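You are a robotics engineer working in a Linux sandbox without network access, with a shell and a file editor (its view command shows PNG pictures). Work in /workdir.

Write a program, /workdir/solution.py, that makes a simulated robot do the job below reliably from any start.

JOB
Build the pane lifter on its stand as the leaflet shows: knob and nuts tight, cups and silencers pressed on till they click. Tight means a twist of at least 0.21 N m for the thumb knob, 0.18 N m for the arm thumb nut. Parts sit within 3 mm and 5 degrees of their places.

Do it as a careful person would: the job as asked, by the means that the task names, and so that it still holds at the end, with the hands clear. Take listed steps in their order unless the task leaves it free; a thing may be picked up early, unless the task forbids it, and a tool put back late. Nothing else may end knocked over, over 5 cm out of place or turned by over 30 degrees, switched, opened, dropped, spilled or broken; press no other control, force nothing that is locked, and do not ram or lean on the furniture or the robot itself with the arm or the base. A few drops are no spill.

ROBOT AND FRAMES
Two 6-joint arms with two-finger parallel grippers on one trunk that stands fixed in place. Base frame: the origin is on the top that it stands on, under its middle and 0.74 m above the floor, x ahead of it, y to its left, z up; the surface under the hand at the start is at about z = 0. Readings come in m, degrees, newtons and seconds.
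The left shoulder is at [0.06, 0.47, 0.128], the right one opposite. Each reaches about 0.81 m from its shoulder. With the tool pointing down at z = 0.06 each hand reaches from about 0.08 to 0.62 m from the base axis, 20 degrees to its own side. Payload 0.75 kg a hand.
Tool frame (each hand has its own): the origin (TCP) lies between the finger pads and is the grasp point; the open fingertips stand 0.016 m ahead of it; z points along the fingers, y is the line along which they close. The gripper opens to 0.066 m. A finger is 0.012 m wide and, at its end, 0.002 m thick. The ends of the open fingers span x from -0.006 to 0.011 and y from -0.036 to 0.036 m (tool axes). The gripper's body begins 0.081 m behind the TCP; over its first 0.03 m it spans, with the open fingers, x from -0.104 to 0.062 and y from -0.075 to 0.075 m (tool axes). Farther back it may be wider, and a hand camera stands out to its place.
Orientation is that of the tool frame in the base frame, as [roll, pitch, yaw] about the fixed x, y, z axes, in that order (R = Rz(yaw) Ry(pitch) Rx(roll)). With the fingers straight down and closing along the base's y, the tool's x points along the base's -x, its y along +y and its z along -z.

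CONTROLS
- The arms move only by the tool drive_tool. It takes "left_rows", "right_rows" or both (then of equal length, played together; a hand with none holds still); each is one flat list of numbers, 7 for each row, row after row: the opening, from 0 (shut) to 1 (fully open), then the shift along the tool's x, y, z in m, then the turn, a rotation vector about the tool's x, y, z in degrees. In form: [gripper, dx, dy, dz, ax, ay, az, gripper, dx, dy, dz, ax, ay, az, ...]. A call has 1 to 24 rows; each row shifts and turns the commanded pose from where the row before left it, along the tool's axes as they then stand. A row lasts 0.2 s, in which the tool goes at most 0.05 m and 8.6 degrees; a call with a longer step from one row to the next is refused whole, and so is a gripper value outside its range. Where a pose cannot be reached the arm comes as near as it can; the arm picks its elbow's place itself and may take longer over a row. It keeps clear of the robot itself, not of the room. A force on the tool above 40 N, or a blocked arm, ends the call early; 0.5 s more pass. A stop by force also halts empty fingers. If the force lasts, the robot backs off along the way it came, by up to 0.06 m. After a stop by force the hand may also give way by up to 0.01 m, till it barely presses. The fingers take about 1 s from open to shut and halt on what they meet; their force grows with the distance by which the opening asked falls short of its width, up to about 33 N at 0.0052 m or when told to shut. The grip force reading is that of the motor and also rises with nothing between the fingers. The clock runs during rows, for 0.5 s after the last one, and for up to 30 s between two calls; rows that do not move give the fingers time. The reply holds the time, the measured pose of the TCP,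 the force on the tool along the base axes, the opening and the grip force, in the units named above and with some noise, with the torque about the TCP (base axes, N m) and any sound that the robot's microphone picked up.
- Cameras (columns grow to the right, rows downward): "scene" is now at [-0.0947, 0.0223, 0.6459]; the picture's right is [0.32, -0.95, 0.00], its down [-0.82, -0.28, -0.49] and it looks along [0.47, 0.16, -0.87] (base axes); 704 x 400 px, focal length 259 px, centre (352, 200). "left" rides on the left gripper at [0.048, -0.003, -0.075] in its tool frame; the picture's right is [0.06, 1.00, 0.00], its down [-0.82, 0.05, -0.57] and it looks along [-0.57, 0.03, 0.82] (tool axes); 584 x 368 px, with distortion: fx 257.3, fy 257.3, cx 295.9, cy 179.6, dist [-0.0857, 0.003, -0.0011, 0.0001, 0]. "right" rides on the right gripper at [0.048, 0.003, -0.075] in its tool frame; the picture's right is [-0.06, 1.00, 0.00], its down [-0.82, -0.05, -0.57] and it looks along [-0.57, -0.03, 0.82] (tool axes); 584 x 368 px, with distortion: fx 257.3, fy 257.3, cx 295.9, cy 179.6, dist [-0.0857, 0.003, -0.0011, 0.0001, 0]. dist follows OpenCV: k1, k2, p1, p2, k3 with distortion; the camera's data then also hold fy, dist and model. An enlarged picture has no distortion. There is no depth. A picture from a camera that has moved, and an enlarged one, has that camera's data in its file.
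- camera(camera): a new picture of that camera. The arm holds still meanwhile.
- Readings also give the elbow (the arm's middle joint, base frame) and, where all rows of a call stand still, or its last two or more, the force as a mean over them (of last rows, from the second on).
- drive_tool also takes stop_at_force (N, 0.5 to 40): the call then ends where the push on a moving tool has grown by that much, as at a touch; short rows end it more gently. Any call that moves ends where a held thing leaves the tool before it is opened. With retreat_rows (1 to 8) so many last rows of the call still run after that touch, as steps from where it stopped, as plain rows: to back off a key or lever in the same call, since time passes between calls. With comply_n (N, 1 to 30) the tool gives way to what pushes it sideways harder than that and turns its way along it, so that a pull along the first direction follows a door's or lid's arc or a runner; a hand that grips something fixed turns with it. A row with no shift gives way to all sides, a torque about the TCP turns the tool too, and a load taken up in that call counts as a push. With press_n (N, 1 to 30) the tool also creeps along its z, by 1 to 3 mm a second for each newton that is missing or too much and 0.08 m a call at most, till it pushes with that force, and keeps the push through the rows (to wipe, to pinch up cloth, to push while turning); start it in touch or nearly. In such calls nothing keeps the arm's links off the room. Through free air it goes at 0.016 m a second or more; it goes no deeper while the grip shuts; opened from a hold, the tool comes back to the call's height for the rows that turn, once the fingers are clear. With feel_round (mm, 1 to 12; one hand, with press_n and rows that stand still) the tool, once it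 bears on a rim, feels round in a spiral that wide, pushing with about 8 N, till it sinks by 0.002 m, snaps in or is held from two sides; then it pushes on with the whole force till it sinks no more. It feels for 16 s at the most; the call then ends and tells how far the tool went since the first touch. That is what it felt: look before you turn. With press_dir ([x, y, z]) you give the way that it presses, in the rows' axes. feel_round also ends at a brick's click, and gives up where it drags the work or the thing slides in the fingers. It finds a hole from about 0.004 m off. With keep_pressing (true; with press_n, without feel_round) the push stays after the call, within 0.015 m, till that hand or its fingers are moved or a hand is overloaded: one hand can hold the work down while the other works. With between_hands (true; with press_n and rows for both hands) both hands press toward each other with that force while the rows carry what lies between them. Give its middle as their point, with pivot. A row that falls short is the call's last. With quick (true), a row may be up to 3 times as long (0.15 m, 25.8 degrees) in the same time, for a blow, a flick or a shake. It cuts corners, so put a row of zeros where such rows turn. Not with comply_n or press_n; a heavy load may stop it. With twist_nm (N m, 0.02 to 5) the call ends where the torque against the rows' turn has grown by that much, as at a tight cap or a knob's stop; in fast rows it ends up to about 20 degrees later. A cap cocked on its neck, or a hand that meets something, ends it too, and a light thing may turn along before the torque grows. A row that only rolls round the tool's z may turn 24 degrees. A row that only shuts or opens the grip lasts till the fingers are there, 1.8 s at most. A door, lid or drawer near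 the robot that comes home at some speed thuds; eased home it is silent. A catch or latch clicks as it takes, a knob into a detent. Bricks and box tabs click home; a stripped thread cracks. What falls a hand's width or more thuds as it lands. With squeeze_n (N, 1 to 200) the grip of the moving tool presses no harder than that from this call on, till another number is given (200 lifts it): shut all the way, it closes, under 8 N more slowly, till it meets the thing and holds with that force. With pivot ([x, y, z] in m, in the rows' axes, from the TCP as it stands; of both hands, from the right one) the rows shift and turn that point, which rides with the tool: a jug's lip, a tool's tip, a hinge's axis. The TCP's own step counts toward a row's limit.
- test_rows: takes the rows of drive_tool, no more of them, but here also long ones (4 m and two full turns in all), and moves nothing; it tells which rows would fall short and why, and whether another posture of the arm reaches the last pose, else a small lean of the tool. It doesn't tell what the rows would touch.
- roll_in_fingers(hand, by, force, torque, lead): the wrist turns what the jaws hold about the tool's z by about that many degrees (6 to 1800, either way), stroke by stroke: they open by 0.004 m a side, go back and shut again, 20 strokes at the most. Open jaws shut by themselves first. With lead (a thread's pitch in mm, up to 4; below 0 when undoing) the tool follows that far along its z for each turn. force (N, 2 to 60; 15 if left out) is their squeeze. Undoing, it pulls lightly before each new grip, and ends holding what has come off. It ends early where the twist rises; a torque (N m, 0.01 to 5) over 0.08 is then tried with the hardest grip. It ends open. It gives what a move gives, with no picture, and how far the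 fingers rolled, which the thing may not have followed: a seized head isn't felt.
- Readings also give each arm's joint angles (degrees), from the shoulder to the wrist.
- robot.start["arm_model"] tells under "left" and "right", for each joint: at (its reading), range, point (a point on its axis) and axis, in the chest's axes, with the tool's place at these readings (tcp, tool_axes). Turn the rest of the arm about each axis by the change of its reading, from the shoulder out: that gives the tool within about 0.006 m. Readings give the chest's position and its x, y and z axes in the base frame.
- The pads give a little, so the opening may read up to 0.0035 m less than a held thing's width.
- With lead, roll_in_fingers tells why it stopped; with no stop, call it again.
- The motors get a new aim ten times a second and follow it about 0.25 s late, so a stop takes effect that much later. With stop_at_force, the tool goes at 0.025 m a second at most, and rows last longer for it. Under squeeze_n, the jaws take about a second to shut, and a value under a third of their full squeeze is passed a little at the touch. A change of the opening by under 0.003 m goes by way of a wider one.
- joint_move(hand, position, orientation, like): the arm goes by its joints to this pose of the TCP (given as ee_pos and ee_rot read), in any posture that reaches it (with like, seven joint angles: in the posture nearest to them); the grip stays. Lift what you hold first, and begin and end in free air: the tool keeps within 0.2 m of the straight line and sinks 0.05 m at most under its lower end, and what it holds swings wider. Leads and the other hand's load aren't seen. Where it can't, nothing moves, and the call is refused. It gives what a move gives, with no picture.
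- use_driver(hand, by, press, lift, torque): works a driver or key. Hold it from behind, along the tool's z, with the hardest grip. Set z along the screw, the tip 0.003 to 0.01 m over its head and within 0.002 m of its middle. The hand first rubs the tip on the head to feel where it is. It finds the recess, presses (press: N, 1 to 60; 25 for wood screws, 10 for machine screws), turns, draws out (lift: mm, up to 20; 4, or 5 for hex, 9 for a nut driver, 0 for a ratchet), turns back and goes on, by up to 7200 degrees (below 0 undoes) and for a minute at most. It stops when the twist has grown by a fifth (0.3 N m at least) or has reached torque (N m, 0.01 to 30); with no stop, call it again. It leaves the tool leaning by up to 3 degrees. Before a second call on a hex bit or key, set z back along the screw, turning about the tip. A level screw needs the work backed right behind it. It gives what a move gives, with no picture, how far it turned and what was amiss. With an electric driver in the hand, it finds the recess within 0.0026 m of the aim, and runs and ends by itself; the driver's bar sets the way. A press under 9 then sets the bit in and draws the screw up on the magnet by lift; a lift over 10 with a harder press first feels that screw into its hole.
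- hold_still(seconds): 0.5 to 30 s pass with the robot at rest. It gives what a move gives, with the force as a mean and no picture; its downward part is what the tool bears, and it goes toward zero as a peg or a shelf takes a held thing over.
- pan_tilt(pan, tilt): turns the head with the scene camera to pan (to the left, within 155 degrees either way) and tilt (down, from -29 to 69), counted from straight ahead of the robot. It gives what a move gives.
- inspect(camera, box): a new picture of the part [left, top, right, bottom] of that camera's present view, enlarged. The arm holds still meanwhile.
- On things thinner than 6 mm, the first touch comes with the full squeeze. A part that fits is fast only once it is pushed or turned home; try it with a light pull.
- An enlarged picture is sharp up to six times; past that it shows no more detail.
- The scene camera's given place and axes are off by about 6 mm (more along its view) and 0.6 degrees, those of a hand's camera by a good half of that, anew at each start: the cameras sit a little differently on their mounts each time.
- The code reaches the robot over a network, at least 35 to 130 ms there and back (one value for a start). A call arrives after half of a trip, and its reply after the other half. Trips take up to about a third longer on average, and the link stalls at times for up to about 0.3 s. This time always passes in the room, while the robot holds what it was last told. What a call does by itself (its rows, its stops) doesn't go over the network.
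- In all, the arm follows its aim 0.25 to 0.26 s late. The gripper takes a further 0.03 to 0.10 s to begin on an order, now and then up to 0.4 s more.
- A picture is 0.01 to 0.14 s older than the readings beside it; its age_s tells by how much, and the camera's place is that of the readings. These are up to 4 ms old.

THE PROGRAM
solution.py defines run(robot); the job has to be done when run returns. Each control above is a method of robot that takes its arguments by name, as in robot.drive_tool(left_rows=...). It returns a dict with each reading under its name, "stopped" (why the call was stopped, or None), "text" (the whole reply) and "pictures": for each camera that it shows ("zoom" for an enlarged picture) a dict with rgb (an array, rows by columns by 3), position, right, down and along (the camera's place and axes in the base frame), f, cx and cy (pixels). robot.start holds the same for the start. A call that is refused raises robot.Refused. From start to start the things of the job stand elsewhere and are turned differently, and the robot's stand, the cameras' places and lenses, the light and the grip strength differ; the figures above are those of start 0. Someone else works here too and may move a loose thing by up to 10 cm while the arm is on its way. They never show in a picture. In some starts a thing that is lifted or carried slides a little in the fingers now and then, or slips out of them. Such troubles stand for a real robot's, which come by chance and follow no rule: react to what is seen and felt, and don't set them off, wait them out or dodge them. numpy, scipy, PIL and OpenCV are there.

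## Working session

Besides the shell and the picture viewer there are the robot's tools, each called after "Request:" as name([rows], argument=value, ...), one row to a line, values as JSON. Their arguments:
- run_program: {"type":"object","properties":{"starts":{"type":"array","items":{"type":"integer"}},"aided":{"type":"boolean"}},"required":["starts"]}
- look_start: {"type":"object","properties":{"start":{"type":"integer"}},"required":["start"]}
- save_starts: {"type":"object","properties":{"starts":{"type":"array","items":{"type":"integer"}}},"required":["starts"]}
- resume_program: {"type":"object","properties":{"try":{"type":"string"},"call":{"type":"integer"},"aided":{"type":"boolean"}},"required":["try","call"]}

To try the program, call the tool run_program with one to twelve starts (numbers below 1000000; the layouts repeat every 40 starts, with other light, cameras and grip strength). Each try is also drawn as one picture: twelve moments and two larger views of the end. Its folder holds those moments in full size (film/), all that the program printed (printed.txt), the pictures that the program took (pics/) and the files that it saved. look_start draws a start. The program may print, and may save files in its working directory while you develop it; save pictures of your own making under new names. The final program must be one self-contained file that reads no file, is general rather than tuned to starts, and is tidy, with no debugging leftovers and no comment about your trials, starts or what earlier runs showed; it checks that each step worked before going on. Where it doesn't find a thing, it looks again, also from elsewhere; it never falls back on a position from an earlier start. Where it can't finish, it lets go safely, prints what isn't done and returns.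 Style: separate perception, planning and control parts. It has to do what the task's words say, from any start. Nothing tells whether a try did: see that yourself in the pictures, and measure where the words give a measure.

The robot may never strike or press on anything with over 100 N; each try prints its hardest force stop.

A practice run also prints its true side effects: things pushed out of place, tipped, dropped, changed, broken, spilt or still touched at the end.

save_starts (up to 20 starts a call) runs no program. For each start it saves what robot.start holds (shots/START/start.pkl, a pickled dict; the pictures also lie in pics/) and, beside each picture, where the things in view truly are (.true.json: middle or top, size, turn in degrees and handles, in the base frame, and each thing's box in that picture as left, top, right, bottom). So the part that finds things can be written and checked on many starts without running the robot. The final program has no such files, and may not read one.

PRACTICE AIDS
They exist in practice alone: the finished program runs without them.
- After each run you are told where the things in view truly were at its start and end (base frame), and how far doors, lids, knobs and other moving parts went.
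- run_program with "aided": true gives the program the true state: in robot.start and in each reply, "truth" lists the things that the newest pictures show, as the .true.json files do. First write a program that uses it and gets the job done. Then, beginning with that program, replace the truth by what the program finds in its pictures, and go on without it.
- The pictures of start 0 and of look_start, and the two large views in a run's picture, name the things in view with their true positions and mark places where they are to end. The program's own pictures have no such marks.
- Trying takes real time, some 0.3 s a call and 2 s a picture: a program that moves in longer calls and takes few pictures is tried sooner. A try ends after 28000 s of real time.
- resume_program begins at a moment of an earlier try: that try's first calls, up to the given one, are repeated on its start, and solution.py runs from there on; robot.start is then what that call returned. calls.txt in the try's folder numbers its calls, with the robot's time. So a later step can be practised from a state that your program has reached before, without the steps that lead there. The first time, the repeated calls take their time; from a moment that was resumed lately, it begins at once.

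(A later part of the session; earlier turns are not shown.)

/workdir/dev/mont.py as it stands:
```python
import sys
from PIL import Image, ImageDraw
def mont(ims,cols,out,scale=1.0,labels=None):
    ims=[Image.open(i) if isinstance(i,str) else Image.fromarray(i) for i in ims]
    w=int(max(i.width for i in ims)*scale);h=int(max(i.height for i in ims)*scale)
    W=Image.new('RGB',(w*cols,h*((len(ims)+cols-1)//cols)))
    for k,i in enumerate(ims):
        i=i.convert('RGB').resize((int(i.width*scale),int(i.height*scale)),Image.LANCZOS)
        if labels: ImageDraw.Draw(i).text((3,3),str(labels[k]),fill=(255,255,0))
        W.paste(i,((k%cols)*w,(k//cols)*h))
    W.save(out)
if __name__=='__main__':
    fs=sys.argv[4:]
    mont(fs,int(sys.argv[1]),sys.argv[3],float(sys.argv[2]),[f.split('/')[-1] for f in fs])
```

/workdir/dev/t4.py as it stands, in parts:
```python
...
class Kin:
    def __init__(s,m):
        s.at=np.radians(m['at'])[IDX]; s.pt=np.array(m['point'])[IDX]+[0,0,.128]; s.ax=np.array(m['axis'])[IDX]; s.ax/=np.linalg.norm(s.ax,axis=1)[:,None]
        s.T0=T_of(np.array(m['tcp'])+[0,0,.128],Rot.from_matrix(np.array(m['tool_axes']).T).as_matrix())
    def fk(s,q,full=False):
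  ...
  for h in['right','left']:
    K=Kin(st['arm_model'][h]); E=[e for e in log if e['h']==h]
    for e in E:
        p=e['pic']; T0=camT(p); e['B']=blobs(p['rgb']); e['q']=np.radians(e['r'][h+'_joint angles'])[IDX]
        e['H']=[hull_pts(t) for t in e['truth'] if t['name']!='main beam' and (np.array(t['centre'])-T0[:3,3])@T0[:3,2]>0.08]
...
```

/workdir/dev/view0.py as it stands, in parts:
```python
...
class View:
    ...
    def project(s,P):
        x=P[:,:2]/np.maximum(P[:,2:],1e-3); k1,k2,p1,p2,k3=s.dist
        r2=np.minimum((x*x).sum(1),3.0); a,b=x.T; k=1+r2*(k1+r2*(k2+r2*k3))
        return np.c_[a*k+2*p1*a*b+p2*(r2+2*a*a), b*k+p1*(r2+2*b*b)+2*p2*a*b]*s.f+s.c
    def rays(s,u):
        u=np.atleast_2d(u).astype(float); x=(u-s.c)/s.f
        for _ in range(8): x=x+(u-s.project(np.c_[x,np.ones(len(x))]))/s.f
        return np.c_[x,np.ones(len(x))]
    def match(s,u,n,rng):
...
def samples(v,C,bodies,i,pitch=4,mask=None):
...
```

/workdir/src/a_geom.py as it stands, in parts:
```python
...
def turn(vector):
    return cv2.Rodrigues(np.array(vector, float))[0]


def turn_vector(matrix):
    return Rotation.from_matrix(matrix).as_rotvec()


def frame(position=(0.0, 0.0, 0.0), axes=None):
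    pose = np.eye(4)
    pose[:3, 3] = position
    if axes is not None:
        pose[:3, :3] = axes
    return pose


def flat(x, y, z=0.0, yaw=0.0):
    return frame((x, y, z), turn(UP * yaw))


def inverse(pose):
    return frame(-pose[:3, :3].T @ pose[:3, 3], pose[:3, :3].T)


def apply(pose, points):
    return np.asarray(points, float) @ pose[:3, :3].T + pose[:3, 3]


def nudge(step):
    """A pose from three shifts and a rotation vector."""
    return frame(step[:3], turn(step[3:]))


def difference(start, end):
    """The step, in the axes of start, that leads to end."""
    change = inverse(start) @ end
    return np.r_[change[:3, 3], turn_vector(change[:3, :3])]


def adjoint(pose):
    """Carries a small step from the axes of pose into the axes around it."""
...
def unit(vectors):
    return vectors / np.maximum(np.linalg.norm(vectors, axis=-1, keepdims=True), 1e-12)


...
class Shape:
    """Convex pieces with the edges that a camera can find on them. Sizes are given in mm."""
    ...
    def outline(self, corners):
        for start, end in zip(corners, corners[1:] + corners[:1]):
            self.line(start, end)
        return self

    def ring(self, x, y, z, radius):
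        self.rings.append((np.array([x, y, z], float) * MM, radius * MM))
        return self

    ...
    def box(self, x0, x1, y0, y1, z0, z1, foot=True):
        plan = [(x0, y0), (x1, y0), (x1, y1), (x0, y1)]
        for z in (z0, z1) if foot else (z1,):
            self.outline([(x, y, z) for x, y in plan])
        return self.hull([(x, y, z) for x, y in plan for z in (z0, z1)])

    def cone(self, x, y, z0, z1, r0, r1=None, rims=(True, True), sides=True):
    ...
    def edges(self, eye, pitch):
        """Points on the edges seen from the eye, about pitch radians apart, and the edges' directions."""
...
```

```bash
cd /workdir; cat > dev/shapes0.py <<'EOF'
from view0 import *
PAR=dict(
 sl=dict(r=9,h=24,ri=4.8),
 si=dict(r=8,h=31,zb=8.5,rs=4,ch=1),
 kn=dict(r=15.6,h=19,zb=6,rh=10,ri=4.5),
 nu=dict(r=12.8,h=16,zb=6,rh=9,ri=3.3),
 cu=dict(r=20,h=31,hl=1.5,rn=9,zn=19,rb=13.5,zb=14.5,zc=10,rc=9),
 st=dict(a=60,b=75,t=6,sa=48,sb=63,sr=4.3,sh=0.5,si=1.8,l0=-55,l1=-41,lb=40,rp=20,rd=34,z0=30,z1=44,rs=4,zs=91,py=22,rpin=2.5,zpin=64,tp=3),
 be=dict(a=118,b=16,t=10,r0=4.5,py=22,r1=3,sx=100,rs=3,zs=36,x0=83.5,x1=87.5,x2=112.5,x3=116.5,hr=4),
 ej=dict(a=53,b=16,t=22,r0=4.5,py=22,r1=3,sx=41,r2=4.3),
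 ar=dict(a=73,b=12,t=10,r0=3.5,px=60,rp=4,zp=50,rw=9,tw=2),
 ho=dict(a=15,b=45,t=12,py=26,r=4.5,sr=4),
)
def make(k,p):
    S=Shape(); globals().update({'_'+a:b for a,b in p.items()})
    if k=='sl': S.cone(0,0,0,_h,_r).ring(0,0,_h,_ri)
    if k=='si': S.cone(0,0,0,_zb,_rs,rims=(1,0)).cone(0,0,_zb,_h-_ch,_r,rims=(1,0)).cone(0,0,_h-_ch,_h,_r,_r-_ch,rims=(1,0),sides=False)
    if k in('kn','nu'): S.cone(0,0,0,_zb,_rh,rims=(0,0)).cone(0,0,_zb,_h,_r).ring(0,0,_h,_ri)
    if k=='cu':
        S.cone(0,0,0,_zc,_rc,rims=(1,0)).cone(0,0,_zc,_zb,_rn,_rb,rims=(0,1)).cone(0,0,_zb,_zn,_rb,_rn,rims=(0,0)).cone(0,0,_zn,_h-_hl,_rn,_r,rims=(0,0)).cone(0,0,_h-_hl,_h,_r,rims=(0,1),sides=False)
    if k=='st':
        S.box(-_a,_a,-_b,_b,0,_t)
        for i in(-1,1):
            for j in(-1,1): S.ring(i*_sa,j*_sb,_t+_sh,_sr).ring(i*_sa,j*_sb,_t+_sh,_si)
            S.cone(0,i*_py,_z1,_zpin-_tp,_rpin,rims=(0,0)).cone(0,i*_py,_zpin-_tp,_zpin,_rpin,1.4,rims=(0,1),sides=False)
        S.outline([(_l0,-_lb,_t),(_l1,-_lb,_t),(_l1,_lb,_t),(_l0,_lb,_t)])
        S.cone(0,0,_t,_z0,_rp,rims=(0,0),sides=False).cone(0,0,_z0,_z1,_rd).cone(0,0,_z1,_zs-0.8,_rs,rims=(0,0)).cone(0,0,_zs-0.8,_zs,_rs,_rs-.8,rims=(0,1),sides=False)
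    if k=='be':
        S.box(-_a,_a,-_b,_b,0,_t).ring(0,0,_t,_r0)
        for i in(-1,1):
            S.ring(i*_py,0,_t,_r1).cone(i*_sx,0,_t,_zs,_rs,rims=(0,1))
            S.box(i*_x0,i*_x1,-_b,_b,_t,_t+_hr,foot=False).box(i*_x2,i*_x3,-_b,_b,_t,_t+_hr,foot=False)
    if k=='ej':
        S.box(-_a,_a,-_b,_b,0,_t).ring(0,0,_t,_r0)
        for i in(-1,1): S.ring(i*_py,0,_t,_r1).ring(i*_sx,0,_t,_r2)
    if k=='ar':
        S.box(-_b,_b,-_a,_a,0,_t).ring(0,0,_t,_r0)
        for i in(-1,1): S.cone(0,i*_px,_t,_t+_tw,_rw,sides=False).cone(0,i*_px,_t+_tw,_zp,_rp,rims=(0,1))
    if k=='ho':
        S.box(-_a,_a,-_b,_b,0,_t).ring(0,0,_t,_sr)
        for i in(-1,1): S.ring(0,i*_py,_t,_r)
    return S
KEY={'beam':'be','ejector':'ej','arm':'ar','sleeve':'sl','knob':'kn','nut':'nu','silencer':'si','cup':'cu'}
def score_maps(v,spread):
    gx=cv2.Sobel(v.feat,cv2.CV_32F,1,0)/8; gy=cv2.Sobel(v.feat,cv2.CV_32F,0,1)/8
    xx,xy,yy=(gx*gx).sum(2),(gx*gy).sum(2),(gy*gy).sum(2); tot=xx+yy+1e-9
    out=[]
    for k in range(8):
        c,s=np.cos(k*np.pi/8),np.sin(k*np.pi/8); e=np.maximum(c*c*xx+2*c*s*xy+s*s*yy,0)
        m=(e/(e+0.15)*(e/tot)**4).astype(np.float32)
        out.append(cv2.GaussianBlur(cv2.dilate(m,np.ones((spread,spread))),(0,0),spread/3))
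    return np.array(out)
def jac_cam(v,Pc):
    J=np.zeros((len(Pc),2,6)); u=v.project(Pc)
    D=np.stack([(v.project(Pc+1e-6*e)-u)/1e-6 for e in np.eye(3)],2)
    J[:,:,:3]=-D; J[:,:,3:]=-np.cross(Pc[:,None],D)
    return J
def coarse(v,C,bodies,Cov,step=3,mask=None):
    S=[samples(v,C,bodies,i,6,mask) for i in range(len(bodies))]
    Pc=np.vstack([apply(inverse(C)@b[1],s[0]) for b,s in zip(bodies,S)]); u=np.vstack([s[1] for s in S]); n=np.vstack([s[2] for s in S])
    if len(u)>400: k=np.random.default_rng(0).choice(len(u),400,replace=False); Pc,u,n=Pc[k],u[k],n[k]
    L=np.linalg.cholesky(Cov); A=jac_cam(v,Pc).reshape(-1,6)@L
    U,sv,Vt=np.linalg.svd(A,full_matrices=False); px=sv/np.sqrt(len(u))
    g=[np.arange(-int(2.7*p/step),int(2.7*p/step)+1)*step/p for p in px[:3]]
    H=np.stack(np.meshgrid(*g),-1).reshape(-1,3); H=H[(H*H).sum(1)<9]
    M=score_maps(v,step); b=np.round(np.arctan2(n[:,1],n[:,0])/(np.pi/8)).astype(int)%8
    sc=[]
    for h in np.array_split(H,len(H)//2000+1):
        w=(u.ravel()+h@Vt[:3]@A.T).reshape(len(h),-1,2); w=np.clip(np.round(w).astype(int),0,v.size-1)
        sc.append(M[b,w[...,1],w[...,0]].mean(1))
    sc=np.concatenate(sc)-0.003*(H*H).sum(1)
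    return C@nudge(L@(H[sc.argmax()]@Vt[:3])),sc.max()
def refine(v,C,bodies,Cov,rngs=(8,5,3,2),mask=None):
    C0=C.copy(); I=np.linalg.inv(Cov)
    for rng in rngs:
        S=[samples(v,C,bodies,i,4,mask) for i in range(len(bodies))]
        W=np.vstack([apply(b[1],s[0]) for b,s in zip(bodies,S)]); u=np.vstack([s[1] for s in S]); n=np.vstack([s[2] for s in S])
        off,w=v.match(u,n,rng); tgt=u+n*off[:,None]
        for it in range(4):
            Pc=apply(inverse(C),W); r=((tgt-v.project(Pc))*n).sum(1); J=np.einsum('ni,nij->nj',n,jac_cam(v,Pc))
            ww=w/(1+(r/(rng/4))**2)**2
            C=C@nudge(np.linalg.solve(J.T@(J*ww[:,None])+I,J.T@(ww*r)+I@difference(C,C0)))
    return C,np.mean((np.abs(r)<1)&(w>0.3)),len(r)
def overlay(v,C,bodies,k=1):
    im=cv2.resize(v.rgb,None,fx=k,fy=k,interpolation=cv2.INTER_CUBIC)
    for i in range(len(bodies)):
        for x in samples(v,C,bodies,i,3)[1]: im[int((x[1]+.5)*k),int((x[0]+.5)*k)]=(255,0,255)
    return im
def finger_mask(views):
    g=np.max([cv2.GaussianBlur(v.rgb,(0,0),1).max(2) for v in views],0)
    return cv2.dilate((g<95).astype(np.uint8),np.ones((7,7)))>0
EOF
cat > dev/t7.py <<'EOF'
from shapes0 import *
from mont import mont
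import pickle,json
np.set_printoptions(precision=2,suppress=True,linewidth=160)
st,log=pickle.load(open('runs/007_start1/log.pkl','rb'))
_,log2=pickle.load(open('runs/006_start1/log.pkl','rb'))
SH={k:make(k,p) for k,p in PAR.items()}
items=[(KEY[t['name'].split()[-1]],[*t['centre'][:2],np.radians(t['yaw'])]) for t in st['truth']]
items+=[('st',[0.262,0.0315,0.007])]
bodies=[(SH[k],flat(x[0],x[1],0,x[2])) for k,x in items]
out=[];ims=[]
masks={h:finger_mask([View(e['pic']) for e in log+log2 if e['h']==h]) for h in('left','right')}
for e in log+log2:
    v=View(e['pic']); h=e['h']
    tcp=inverse(v.pose)@frame(e['r'][h+'_ee_pos'])
    A=adjoint(tcp); Cov=A@np.diag(np.r_[[.005]*3,[.04]*3]**2)@A.T
    C,sc=coarse(v,v.pose,bodies,Cov,4,masks[h]); C,q,n=refine(v,C,bodies,Cov,(10,8,6,4,3,2),masks[h])
    print(h,e.get('name'),round(sc,2),round(q,2),n,(C[:3,3]-v.pose[:3,3])*1000,np.degrees(turn_vector(C[:3,:3]@v.pose[:3,:3].T)))
    e['C']=C; e['q']=q
    ims.append(overlay(v,C,bodies))
pickle.dump((items,log+log2,masks),open('dev/ba_in.pkl','wb'))
mont([ims[i] for i in(0,10,11,13,17,21)],3,'pics/a.png',1)
EOF
time python3 dev/t7.py
```

```text
right sleeve 0.74 0.81 90 [-1.96 -0.38 -0.96] [ 3.79  0.97 -4.31]
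right sleeve 0.53 0.75 490 [-0.4  -1.67 -1.03] [ 2.58 -1.38 -5.92]
right silencer 0.62 0.68 554 [-6.03  0.21 -2.24] [ 2.88  2.03 -4.62]
right silencer 0.61 0.72 434 [-5.97  2.51 -1.8 ] [ 3.25  2.29 -5.18]
right knob 0.7 0.66 688 [-3.13 -0.88 -0.99] [ 2.48  2.75 -4.27]
right knob 0.61 0.7 618 [-3.38  1.03 -0.81] [ 2.64  2.62 -5.58]
right nut 0.66 0.81 488 [-5.03 -1.64 -0.88] [ 1.61  3.45 -4.35]
right nut 0.53 0.67 424 [-0.86 -3.06  2.35] [ 1.81  2.59 -5.53]
right cup 0.71 0.59 199 [1.33 2.73 1.  ] [ 1.26  2.88 -3.24]
right cup 0.68 0.69 228 [-0.98  1.13  0.08] [ 3.13  1.27 -5.74]
right stand 0.72 0.64 450 [ 2.56 -3.44 -0.83] [ 2.81  3.13 -1.6 ]
right stand 0.49 0.48 609 [-0.96  1.78 -6.73] [ 2.29  1.65 -4.6 ]
right holder 0.72 0.87 101 [-1.21  1.24 -0.15] [ 3.83  0.58 -4.  ]
left ejector 0.75 0.84 224 [-0.8  -1.35  3.88] [-0.52  1.97  4.42]
left ejector 0.71 0.7 282 [-3.61 -3.23  5.27] [-2.36  1.19  5.09]
left arm 0.56 0.59 690 [-2.11  6.17  0.37] [1.8  0.88 4.2 ]
left arm 0.57 0.61 582 [ 1.91  2.33 -4.42] [-1.32  3.61  3.77]
left beam 0.52 0.48 541 [1.13 3.54 2.8 ] [2.13 1.94 4.74]
left beam2 0.45 0.37 551 [-1.99  3.71  1.12] [ 2.79 -0.45  3.58]
left beam2 0.41 0.32 522 [ 6.04 -0.61 -9.13] [-3.06 -0.38  2.6 ]
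left stand 0.56 0.68 266 [7.44 9.03 4.85] [1.5  2.82 3.2 ]
left stand 0.34 0.2 614 [ 3.22  1.03 -2.8 ] [ 0.91 -1.42  3.65]
right None 0.8 0.82 257 [-4.96  0.67 -0.47] [ 3.81  1.51 -3.16]
right None 0.74 0.87 342 [-4.59 -0.41 -0.02] [ 3.02  2.91 -3.13]
right None 0.76 0.78 424 [-3.06 -1.34  1.27] [ 2.78  3.05 -3.73]
right None 0.76 0.72 692 [-1.98 -0.97  1.  ] [ 2.29  3.14 -3.06]
right None 0.73 0.64 568 [-1.05 -0.84 -1.18] [ 2.69  2.88 -3.06]
right None 0.76 0.68 720 [ 0.85 -0.57 -2.91] [ 2.72  3.13 -2.33]
right None 0.71 0.65 419 [ 0.78 -1.93  3.44] [ 2.85  3.58 -3.34]
right None 0.69 0.66 343 [-3.16 -2.22  3.11] [ 3.64  2.45 -3.19]
right None 0.72 0.81 127 [ 0.74 -4.3   2.96] [ 4.76  1.6  -4.02]
right None 0.76 0.82 120 [-3.48  0.4  -1.81] [ 4.03  0.3  -3.76]
right None 0.69 0.78 504 [-3.5  -0.68 -3.25] [ 4.1   0.39 -3.78]
right None 0.73 0.75 523 [-6.2   0.67 -1.08] [ 2.44  3.03 -3.84]
right None 0.54 0.76 238 [-4.53 -0.32  0.09] [ 2.63  2.99 -4.42]
right None 0.82 0.77 381 [-4.47 -0.26  1.17] [ 2.73  2.91 -1.98]
right None 0.85 0.84 76 [-2.17 -1.4  -2.45] [ 3.56 -2.1  -1.71]
left None 0.77 0.62 406 [ 3.38 -0.49  3.82] [1.06 3.23 3.94]
left None 0.67 0.7 530 [3.07 7.95 4.78] [1.09 2.81 3.65]
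left None 0.63 0.67 541 [5.05 7.86 2.82] [1.57 2.23 4.1 ]
left None 0.6 0.59 668 [7.08 8.38 2.3 ] [1.74 2.22 3.68]
left None 0.6 0.58 452 [1.18 6.28 2.57] [2.28 1.   3.62]
left None 0.57 0.59 491 [ 9.13 10.34  2.91] [1.59 2.88 3.11]
left None 0.6 0.49 559 [4.17 4.36 1.2 ] [2.39 1.4  4.16]
left None 0.62 0.71 438 [ 9.58  9.08 -0.56] [0.98 3.17 4.16]
left None 0.74 0.75 298 [4.36 3.31 0.21] [0.05 3.1  3.95]
left None 0.75 0.76 350 [ 4.88 -4.23  3.83] [1.1  3.68 4.33]
left None 0.66 0.61 721 [-1.53  4.42 -0.41] [-0.58  2.27  4.24]
left None 0.6 0.66 524 [ 1.39  7.99 -2.5 ] [1.49 1.58 4.44]
left None 0.45 0.57 479 [3.64 7.14 1.99] [1.2  2.27 4.92]
left None 0.77 0.7 388 [3.68 7.94 2.16] [1.07 2.67 3.43]
left None 0.84 0.76 224 [-1.96 -1.9   3.33] [-1.98  1.4   3.04]
real	0m31.440s
user	0m35.983s
sys	0m0.916s
```

View /workdir/pics/a.png

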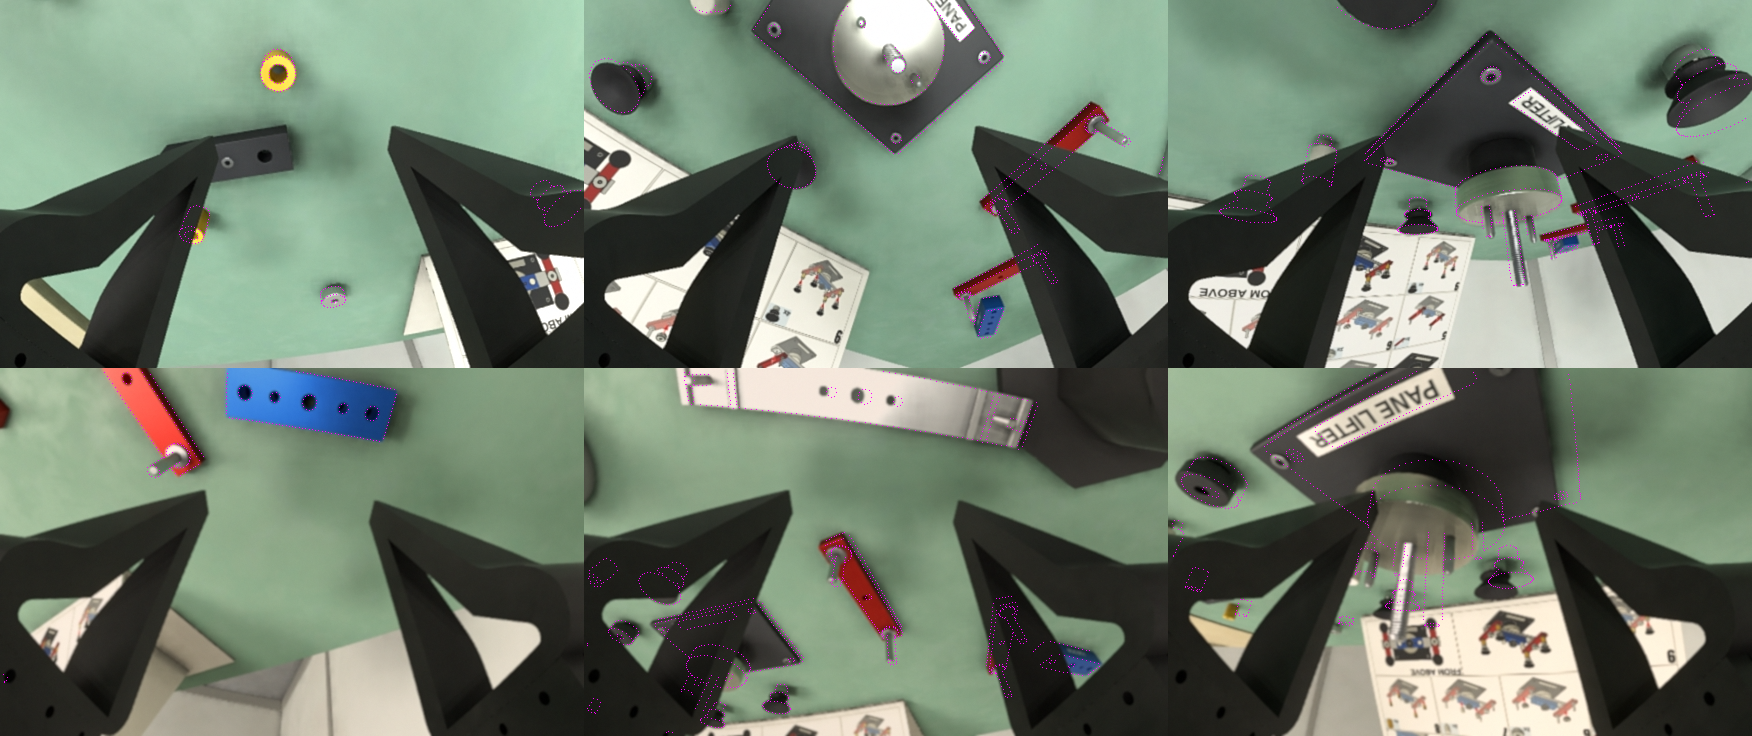

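```bash
cd /workdir; cat > dev/kin0.py <<'EOF'
from shapes0 import *
from scipy.optimize import least_squares
import pickle
np.set_printoptions(precision=2,suppress=True,linewidth=180)
IDX=[0,1,3,4,5,6]
def read_pose(r,h): return frame(r[h+'_ee_pos'],Rotation.from_euler('xyz',r[h+'_ee_rot'],degrees=True).as_matrix())
class Kin:
    def __init__(s,m):
        s.at=np.radians(m['at'])[IDX]; s.pt=np.array(m['point'])[IDX]+[0,0,.128]; s.ax=unit(np.array(m['axis'])[IDX])
        s.T0=frame(np.array(m['tcp'])+[0,0,.128],Rotation.from_matrix(np.array(m['tool_axes']).T).as_matrix())
    def fk(s,q,full=False):
        T=np.eye(4); P=[];A=[]
        for j in range(6):
            P.append(T[:3,:3]@s.pt[j]+T[:3,3]); A.append(T[:3,:3]@s.ax[j])
            R=turn(s.ax[j]*(q[j]-s.at[j])); T=T@frame(s.pt[j]-R@s.pt[j],R)
        T=T@s.T0
        return (T,np.array(P),np.array(A)) if full else T
    def jac(s,q):
        T,P,A=s.fk(q,True); return np.r_[np.cross(A,T[:3,3]-P).T,A.T]
    def ik(s,T,q):
        for _ in range(6):
            F=s.fk(q); q=q+np.linalg.solve(s.jac(q),np.r_[T[:3,3]-F[:3,3],turn_vector(T[:3,:3]@F[:3,:3].T)])
        return q
    def tau(s,q):
        T,P,A=s.fk(q,True)
        ms=[(1,(P[1]+P[2])/2,0.8),(2,(P[2]+P[3])/2,0.3),(3,(P[3]+P[4])/2,0.4),(4,(P[4]+P[5])/2,0.1),(5,T[:3,3]-0.1*T[:3,2],0.7)]
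        return np.array([sum(A[j]@np.cross(c-P[j],[0,0,-9.81*m]) for k,c,m in ms if k>=j) for j in range(6)])
def prep(e,K):
    h=e['h']; e['qq']=np.radians(e['r'][h+'_joint angles'])[IDX]; e['Tt']=read_pose(e['r'],h); e['F']=K.fk(e['qq']); e['tau']=K.tau(e['qq'])
    e['M']=inverse(e['Tt'])@View(e['pic']).pose
def cam(K,x,e):
    D=K.fk(e['qq']+x[:6]+x[12:18]*e['tau'])@inverse(e['F'])
    return nudge(x[18:24])@D@e['Tt']@nudge(x[6:12])@e['M']
def fit(K,E,sig,fs=2):
    def f(x): return np.r_[np.concatenate([e['L']@difference(e['C'],cam(K,x,e)) for e in E]),x/sig]
    return least_squares(f,np.zeros(len(sig)),x_scale=sig,loss='soft_l1',f_scale=fs)
def report(x): return f"dq {np.degrees(x[:6])} mount {x[6:9]*1000} {np.degrees(x[9:12])} c {np.degrees(x[12:18])} base {x[18:21]*1000} {np.degrees(x[21:24])}"
EOF
cat > dev/t8.py <<'EOF'
from kin0 import *
st,_=pickle.load(open('runs/007_start1/log.pkl','rb'))
items,log,masks=pickle.load(open('dev/ba_in.pkl','rb'))
SH={k:make(k,p) for k,p in PAR.items()}
bodies=[(SH[k],flat(x[0],x[1],0,x[2])) for k,x in items]
for h in('right','left'):
    K=Kin(st['arm_model'][h]); E=[e for e in log if e['h']==h]
    for e in E: prep(e,K); e['L']=np.diag([1000]*3+[200]*3)*e['q']**2
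    sig=np.r_[[.05]*6,[.003]*3,[.005]*3,[.01]*6,[.003]*3,[.005]*3]
    r=fit(K,E,sig,1); print(h,report(r.x))
    for e in E:
        v=View(e['pic']); C=cam(K,r.x,e); Cov=np.diag(np.r_[[.003]*3,[.01]*3]**2)
        C2,sc=coarse(v,C,bodies,Cov,2,masks[h]); C2,q,n=refine(v,C2,bodies,Cov,(6,4,3,2),masks[h])
        d=difference(C,C2); print(' ',e.get('name'),round(q,2),n,d[:3]*1000,np.degrees(d[3:])); e['C']=C2; e['q']=q
pickle.dump((items,log,masks),open('dev/ba_in.pkl','wb'))
EOF
time python3 dev/t8.py
```

```text
right dq [-1.13 -0.39  0.46  4.04 -1.26  1.34] mount [-0.34 -1.85  1.3 ] [0.23 0.1  0.01] c [-0.    0.04 -0.09 -0.06 -0.08 -0.  ] base [-2.11 -2.68 -0.45] [ 0.15 -0.11 -0.19]
  sleeve 0.82 91 [-0.89 -0.09  0.72] [ 0.23  0.08 -0.17]
  sleeve 0.75 492 [ 0.07 -0.27  0.15] [-0.2  -0.11 -0.11]
  silencer 0.68 554 [ 1.01 -0.83 -0.3 ] [-0.12 -0.14 -0.04]
  silencer 0.71 435 [ 1.59 -0.88  0.29] [-0.06 -0.25 -0.01]
  knob 0.65 690 [-0.23  0.27 -0.58] [-0.04 -0.09  0.09]
  knob 0.71 618 [ 1.29 -0.09  0.69] [-0.05 -0.28  0.1 ]
  nut 0.81 491 [ 0.14  0.71 -1.76] [0.09 0.26 0.12]
  nut 0.71 427 [0.51 0.25 0.9 ] [-0.15  0.07  0.23]
  cup 0.76 198 [ 0.87 -0.37 -0.85] [-0.11 -0.12  0.09]
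  cup 0.68 233 [ 1.37 -0.94  0.6 ] [-0.45 -0.48 -0.02]
  stand 0.64 450 [-1.54  0.36 -0.02] [ 0.01  0.34 -0.01]
  stand 0.59 620 [-1.35  1.47  0.52] [0.14 0.29 0.01]
  holder 0.88 101 [ 0.2  -0.24  0.44] [ 0.09 -0.02  0.  ]
  None 0.81 259 [-0.25 -1.    0.16] [-0.12 -0.08  0.05]
  None 0.87 341 [-0.36 -0.04 -0.03] [0.04 0.07 0.04]
  None 0.79 424 [-0.98 -0.75  0.02] [-0.06  0.11  0.21]
  None 0.72 691 [-0.15 -1.5   0.04] [-0.24 -0.01  0.03]
  None 0.64 569 [ 0.56 -0.23  0.77] [-0.2  -0.18  0.23]
  None 0.69 722 [-2.64 -0.71 -0.32] [-0.19  0.47 -0.12]
  None 0.65 419 [ 0.51  0.78 -0.31] [ 0.22 -0.22 -0.1 ]
  None 0.67 344 [-2.34 -0.06 -1.12] [ 0.17  0.23 -0.03]
  None 0.8 127 [0.37 0.25 0.74] [ 0.09 -0.18  0.  ]
  None 0.85 120 [-0.74 -0.94  0.43] [-0.11  0.08 -0.04]
  None 0.79 504 [-1.26  0.21 -1.17] [0.01 0.18 0.07]
  None 0.75 523 [ 0.24 -0.27  0.24] [-0.01 -0.05  0.03]
  None 0.74 238 [-1.22 -1.01  0.56] [-0.    0.2   0.13]
  None 0.8 382 [ 1.09 -0.62  0.31] [-0.08 -0.19  0.06]
  None 0.86 76 [-0.52 -0.05  0.28] [-0.2   0.03 -0.05]
left dq [-0.9  -0.92  0.35  1.81  2.28  2.97] mount [0.71 1.04 0.6 ] [-0.33  0.02 -0.02] c [ 0.    0.03  0.05 -0.06 -0.06 -0.  ] base [ 6.31  1.86 -1.17] [ 0.18  0.04 -0.23]
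  ejector 0.84 225 [0.1  0.96 0.13] [ 0.01  0.27 -0.02]
  ejector 0.65 281 [ 1.82 -0.06 -2.62] [-0.13  0.33 -0.1 ]
  arm 0.6 697 [-0.03 -1.29  1.24] [0.03 0.15 0.25]
  arm 0.62 597 [ 1.64 -0.79 -2.63] [-0.18 -0.18 -0.46]
  beam 0.62 536 [ 2.29  0.06 -2.35] [ 0.27 -0.36 -0.21]
  beam2 0.65 534 [ 2.47 -0.04 -1.29] [ 0.36 -0.62 -0.64]
  beam2 0.53 584 [ 2.55 -3.   -1.6 ] [0.07 0.01 0.02]
  stand 0.67 263 [ 3.04  0.96 -0.22] [ 0.27 -0.34  0.32]
  stand 0.48 561 [ 4.42 -2.23 -2.71] [-0.05 -0.42 -0.34]
  None 0.63 404 [-2.14  0.73 -0.07] [0.14 0.24 0.06]
  None 0.71 530 [ 1.9   0.72 -1.9 ] [ 0.21 -0.57 -0.14]
  None 0.67 542 [ 2.01 -0.22 -0.08] [-0.06 -0.2  -0.15]
  None 0.58 669 [ 2.6  -0.41  0.87] [-0.01 -0.35 -0.1 ]
  None 0.54 447 [ 2.1  -0.66 -0.8 ] [-0.04 -0.14  0.13]
  None 0.62 493 [ 2.63 -2.06 -0.36] [-0.16 -0.57  0.24]
  None 0.66 554 [1.6  2.65 0.55] [ 0.43 -0.17 -0.38]
  None 0.68 438 [-1.84  0.48  1.32] [0.01 0.3  0.02]
  None 0.77 298 [-0.16 -0.18  0.07] [0.07 0.01 0.21]
  None 0.82 351 [1.04 1.18 0.74] [ 0.28 -0.39 -0.11]
  None 0.61 723 [ 2.96  0.88 -0.28] [ 0.08 -0.58 -0.21]
  None 0.62 525 [ 1.04 -2.36  1.12] [-0.14 -0.2  -0.15]
  None 0.68 476 [ 2.97  1.51 -0.95] [ 0.52 -0.41 -0.3 ]
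  None 0.72 412 [ 0.95 -0.09 -0.21] [ 0.2  -0.18 -0.35]
  None 0.72 224 [-0.32  1.51 -1.74] [-0.12 -0.25 -0.19]
real	0m24.603s
user	0m28.881s
sys	0m0.852s
```

```bash
cd /workdir; cat > dev/t9.py <<'EOF'
from kin0 import *
from mont import mont
import copy,os
items,log,masks=pickle.load(open('dev/ba_in.pkl','rb'))
P=copy.deepcopy(PAR); X0=[np.array(x,float) for k,x in items]; X=[x.copy() for x in X0]
FIX={('sl','h'),('si','h'),('cu','h'),('kn','rh'),('nu','rh'),('st','rp'),('cu','hl'),('st','tp')}
names=[(k,a) for k in P for a in P[k] if k!='ho' and (k,a) not in FIX]; ni={n:i for i,n in enumerate(names)}
NP=len(names); NX=NP+3*len(items); N=NX+6*len(log)+2
def zmask(v,z,m):
    g=np.stack(np.meshgrid(np.arange(z.size[0]),np.arange(z.size[1])),-1).reshape(-1,2)
    u=np.clip(v.project(z.rays(g)).round().astype(int),0,v.size-1); return m[u[:,1],u[:,0]].reshape(z.size[::-1])
for e in log:
    v=View(e['pic']); e['views']=[(v,masks[e['h']],0)]
    if 'zoom' in e: z=View(e['zoom']); e['views'].append((z,zmask(v,z,masks[e['h']]),1))
dc=np.zeros(2)
for rng in (5,4,3,2.5,2,2,2):
    SH={k:make(k,p) for k,p in P.items()}
    SD={(k,a):make(k,{**P[k],a:P[k][a]+1e-4}) for k,a in names}
    bodies=[(SH[k],flat(x[0],x[1],0,x[2])) for (k,_),x in zip(items,X)]
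    H=np.zeros((N,N)); g=np.zeros(N); tot=[]
    for ci,e in enumerate(log):
      C=e['C']
      for v,m,isz in e['views']:
        for bi,(sh,T) in enumerate(bodies):
            k=items[bi][0]
            Pb,u,n=samples(v,C,bodies,bi,4,m)
            if len(u)<8: continue
            M=inverse(C)@T; eye=inverse(M)[:3,3]; full=sh.edges(eye,4/v.f)[0]
            idx=np.array([np.abs(full-p).sum(1).argmin() for p in Pb])
            rr=rng*(1.3 if isz else 1)
            off,w=v.match(u,n,rr); w=w/(1+(off/(rr/3))**2)**2*(1 if isz else 0.3); tot.append(off[w>0.1])
            Pc=apply(M,Pb); Jc=np.einsum('ni,nij->nj',n,jac_cam(v,Pc)); Jp=-Jc[:,:3]@M[:3,:3]
            cols=list(range(NX+6*ci,NX+6*ci+6))+list(range(NP+3*bi,NP+3*bi+3))+[N-2,N-1]
            J=[Jc,Jp@T[:3,:3].T[:,:2],(Jp*np.cross(UP,Pb)).sum(1)[:,None],n*(1-isz)]
            if isz or k in('st','be','ar','ej'):
              for a in P[k]:
                if (k,a) in ni:
                    f2=SD[k,a].edges(eye,4/v.f)[0]
                    if f2.shape==full.shape and np.abs(f2-full).max()<1e-5: J.append((Jp*(f2-full)[idx]/1e-4).sum(1)[:,None]); cols.append(ni[k,a])
            J=np.hstack(J); H[np.ix_(cols,cols)]+=J.T@(J*w[:,None]); g[cols]+=J.T@(w*off)
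    pr=np.zeros(N); pv=np.zeros(N)
    for (k,a),i in ni.items(): pr[i]=1/1.0**2; pv[i]=PAR[k][a]-P[k][a]
    for bi,(k,_) in enumerate(items):
        s=slice(NP+3*bi,NP+3*bi+3); pr[s]=1/(np.array([.0002,.0002,.004])*(50 if k=='st' else 1))**2; pv[s]=X0[bi]-X[bi]
    pr[NX:-2]=np.tile(1/np.r_[[.002]*3,[.01]*3]**2,len(log)); pr[-2:]=1
    d=np.linalg.solve(H+np.diag(pr),g+pr*pv); sd=np.sqrt(np.diag(np.linalg.inv(H+np.diag(pr))))
    for (k,a),i in ni.items(): P[k][a]+=d[i]
    for bi in range(len(X)): X[bi]+=d[NP+3*bi:NP+3*bi+3]
    for ci,e in enumerate(log): e['C']=e['C']@nudge(d[NX+6*ci:NX+6*ci+6]); e['views'][0][0].c+=d[-2:]
    dc+=d[-2:]
    print(rng,np.std(np.concatenate(tot)),len(np.concatenate(tot)),dc,flush=True)
for k in P: print(k,' '.join(f"{a}={P[k][a]:.2f}"+(f"({sd[ni[k,a]]:.2f})" if (k,a) in ni and sd[ni[k,a]]>.1 else '') for a in P[k]))
print(X[-1]*1000)
SH={k:make(k,p) for k,p in P.items()}
bodies=[(SH[k],flat(x[0],x[1],0,x[2])) for (k,_),x in zip(items,X)]
ims=[overlay(e['views'][1][0],e['C'],bodies) for e in log if 'zoom' in e]
mont([ims[i] for i in(1,3,5,7,9,11,15,18,19)],3,'pics/a.png',1)
for e in log: del e['views']
pickle.dump((P,X,items,log,masks),open('dev/ba_out.pkl','wb'))
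EOF
time OMP_NUM_THREADS=1 python3 dev/t9.py
```

```text
5 0.8718355247504449 23106 [ 0.03 -0.07]
4 0.641688809053955 23227 [ 0.02 -0.07]
3 0.5069306103961784 21837 [-0.01 -0.08]
2.5 0.443594317725746 20759 [-0.03 -0.08]
2 0.3776310888054758 18898 [-0.05 -0.08]
2 0.36995289329866576 19116 [-0.06 -0.09]
2 0.362360762930199 19208 [-0.07 -0.1 ]
sl r=8.83 h=24.00 ri=4.41
si r=7.92 h=31.00 zb=8.74 rs=3.89 ch=1.52
kn r=15.89 h=18.34 zb=7.03 rh=10.00 ri=4.43
nu r=12.94 h=16.46(0.13) zb=7.33(0.14) rh=9.00 ri=3.23
cu r=19.89 h=31.00 hl=1.50 rn=10.26(0.21) zn=19.24(0.23) rb=14.27 zb=14.50 zc=11.85(0.29) rc=9.88
st a=59.79 b=74.71 t=6.22 sa=47.42 sb=62.65 sr=4.73 sh=0.93 si=2.00 l0=-54.38 l1=-39.54 lb=40.45(0.13) rp=20.00 rd=34.00 z0=33.09(0.11) z1=47.64(0.15) rs=3.60 zs=90.96(0.11) py=21.85 rpin=2.43 zpin=64.54(0.46) tp=3.00
be a=118.37(0.23) b=16.19 t=11.62(0.11) r0=4.46 py=22.04(0.12) r1=2.88 sx=99.90(0.29) rs=3.10(0.13) zs=36.71(0.49) x0=83.29(0.18) x1=86.97(0.40) x2=111.47(0.23) x3=117.65(0.24) hr=3.54(0.28)
ej a=52.64(0.14) b=15.80 t=21.02 r0=4.37 py=22.02 r1=2.84 sx=40.95(0.12) r2=4.08
ar a=72.83(0.10) b=11.93 t=10.86 r0=3.30 px=60.10 rp=3.85 zp=50.16(0.19) rw=8.89 tw=3.23(0.17)
ho a=15.00 b=45.00 t=12.00 py=26.00 r=4.50 sr=4.00
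[260.67  30.43   1.81]
real	1m26.007s
user	1m24.157s
sys	0m1.768s
```

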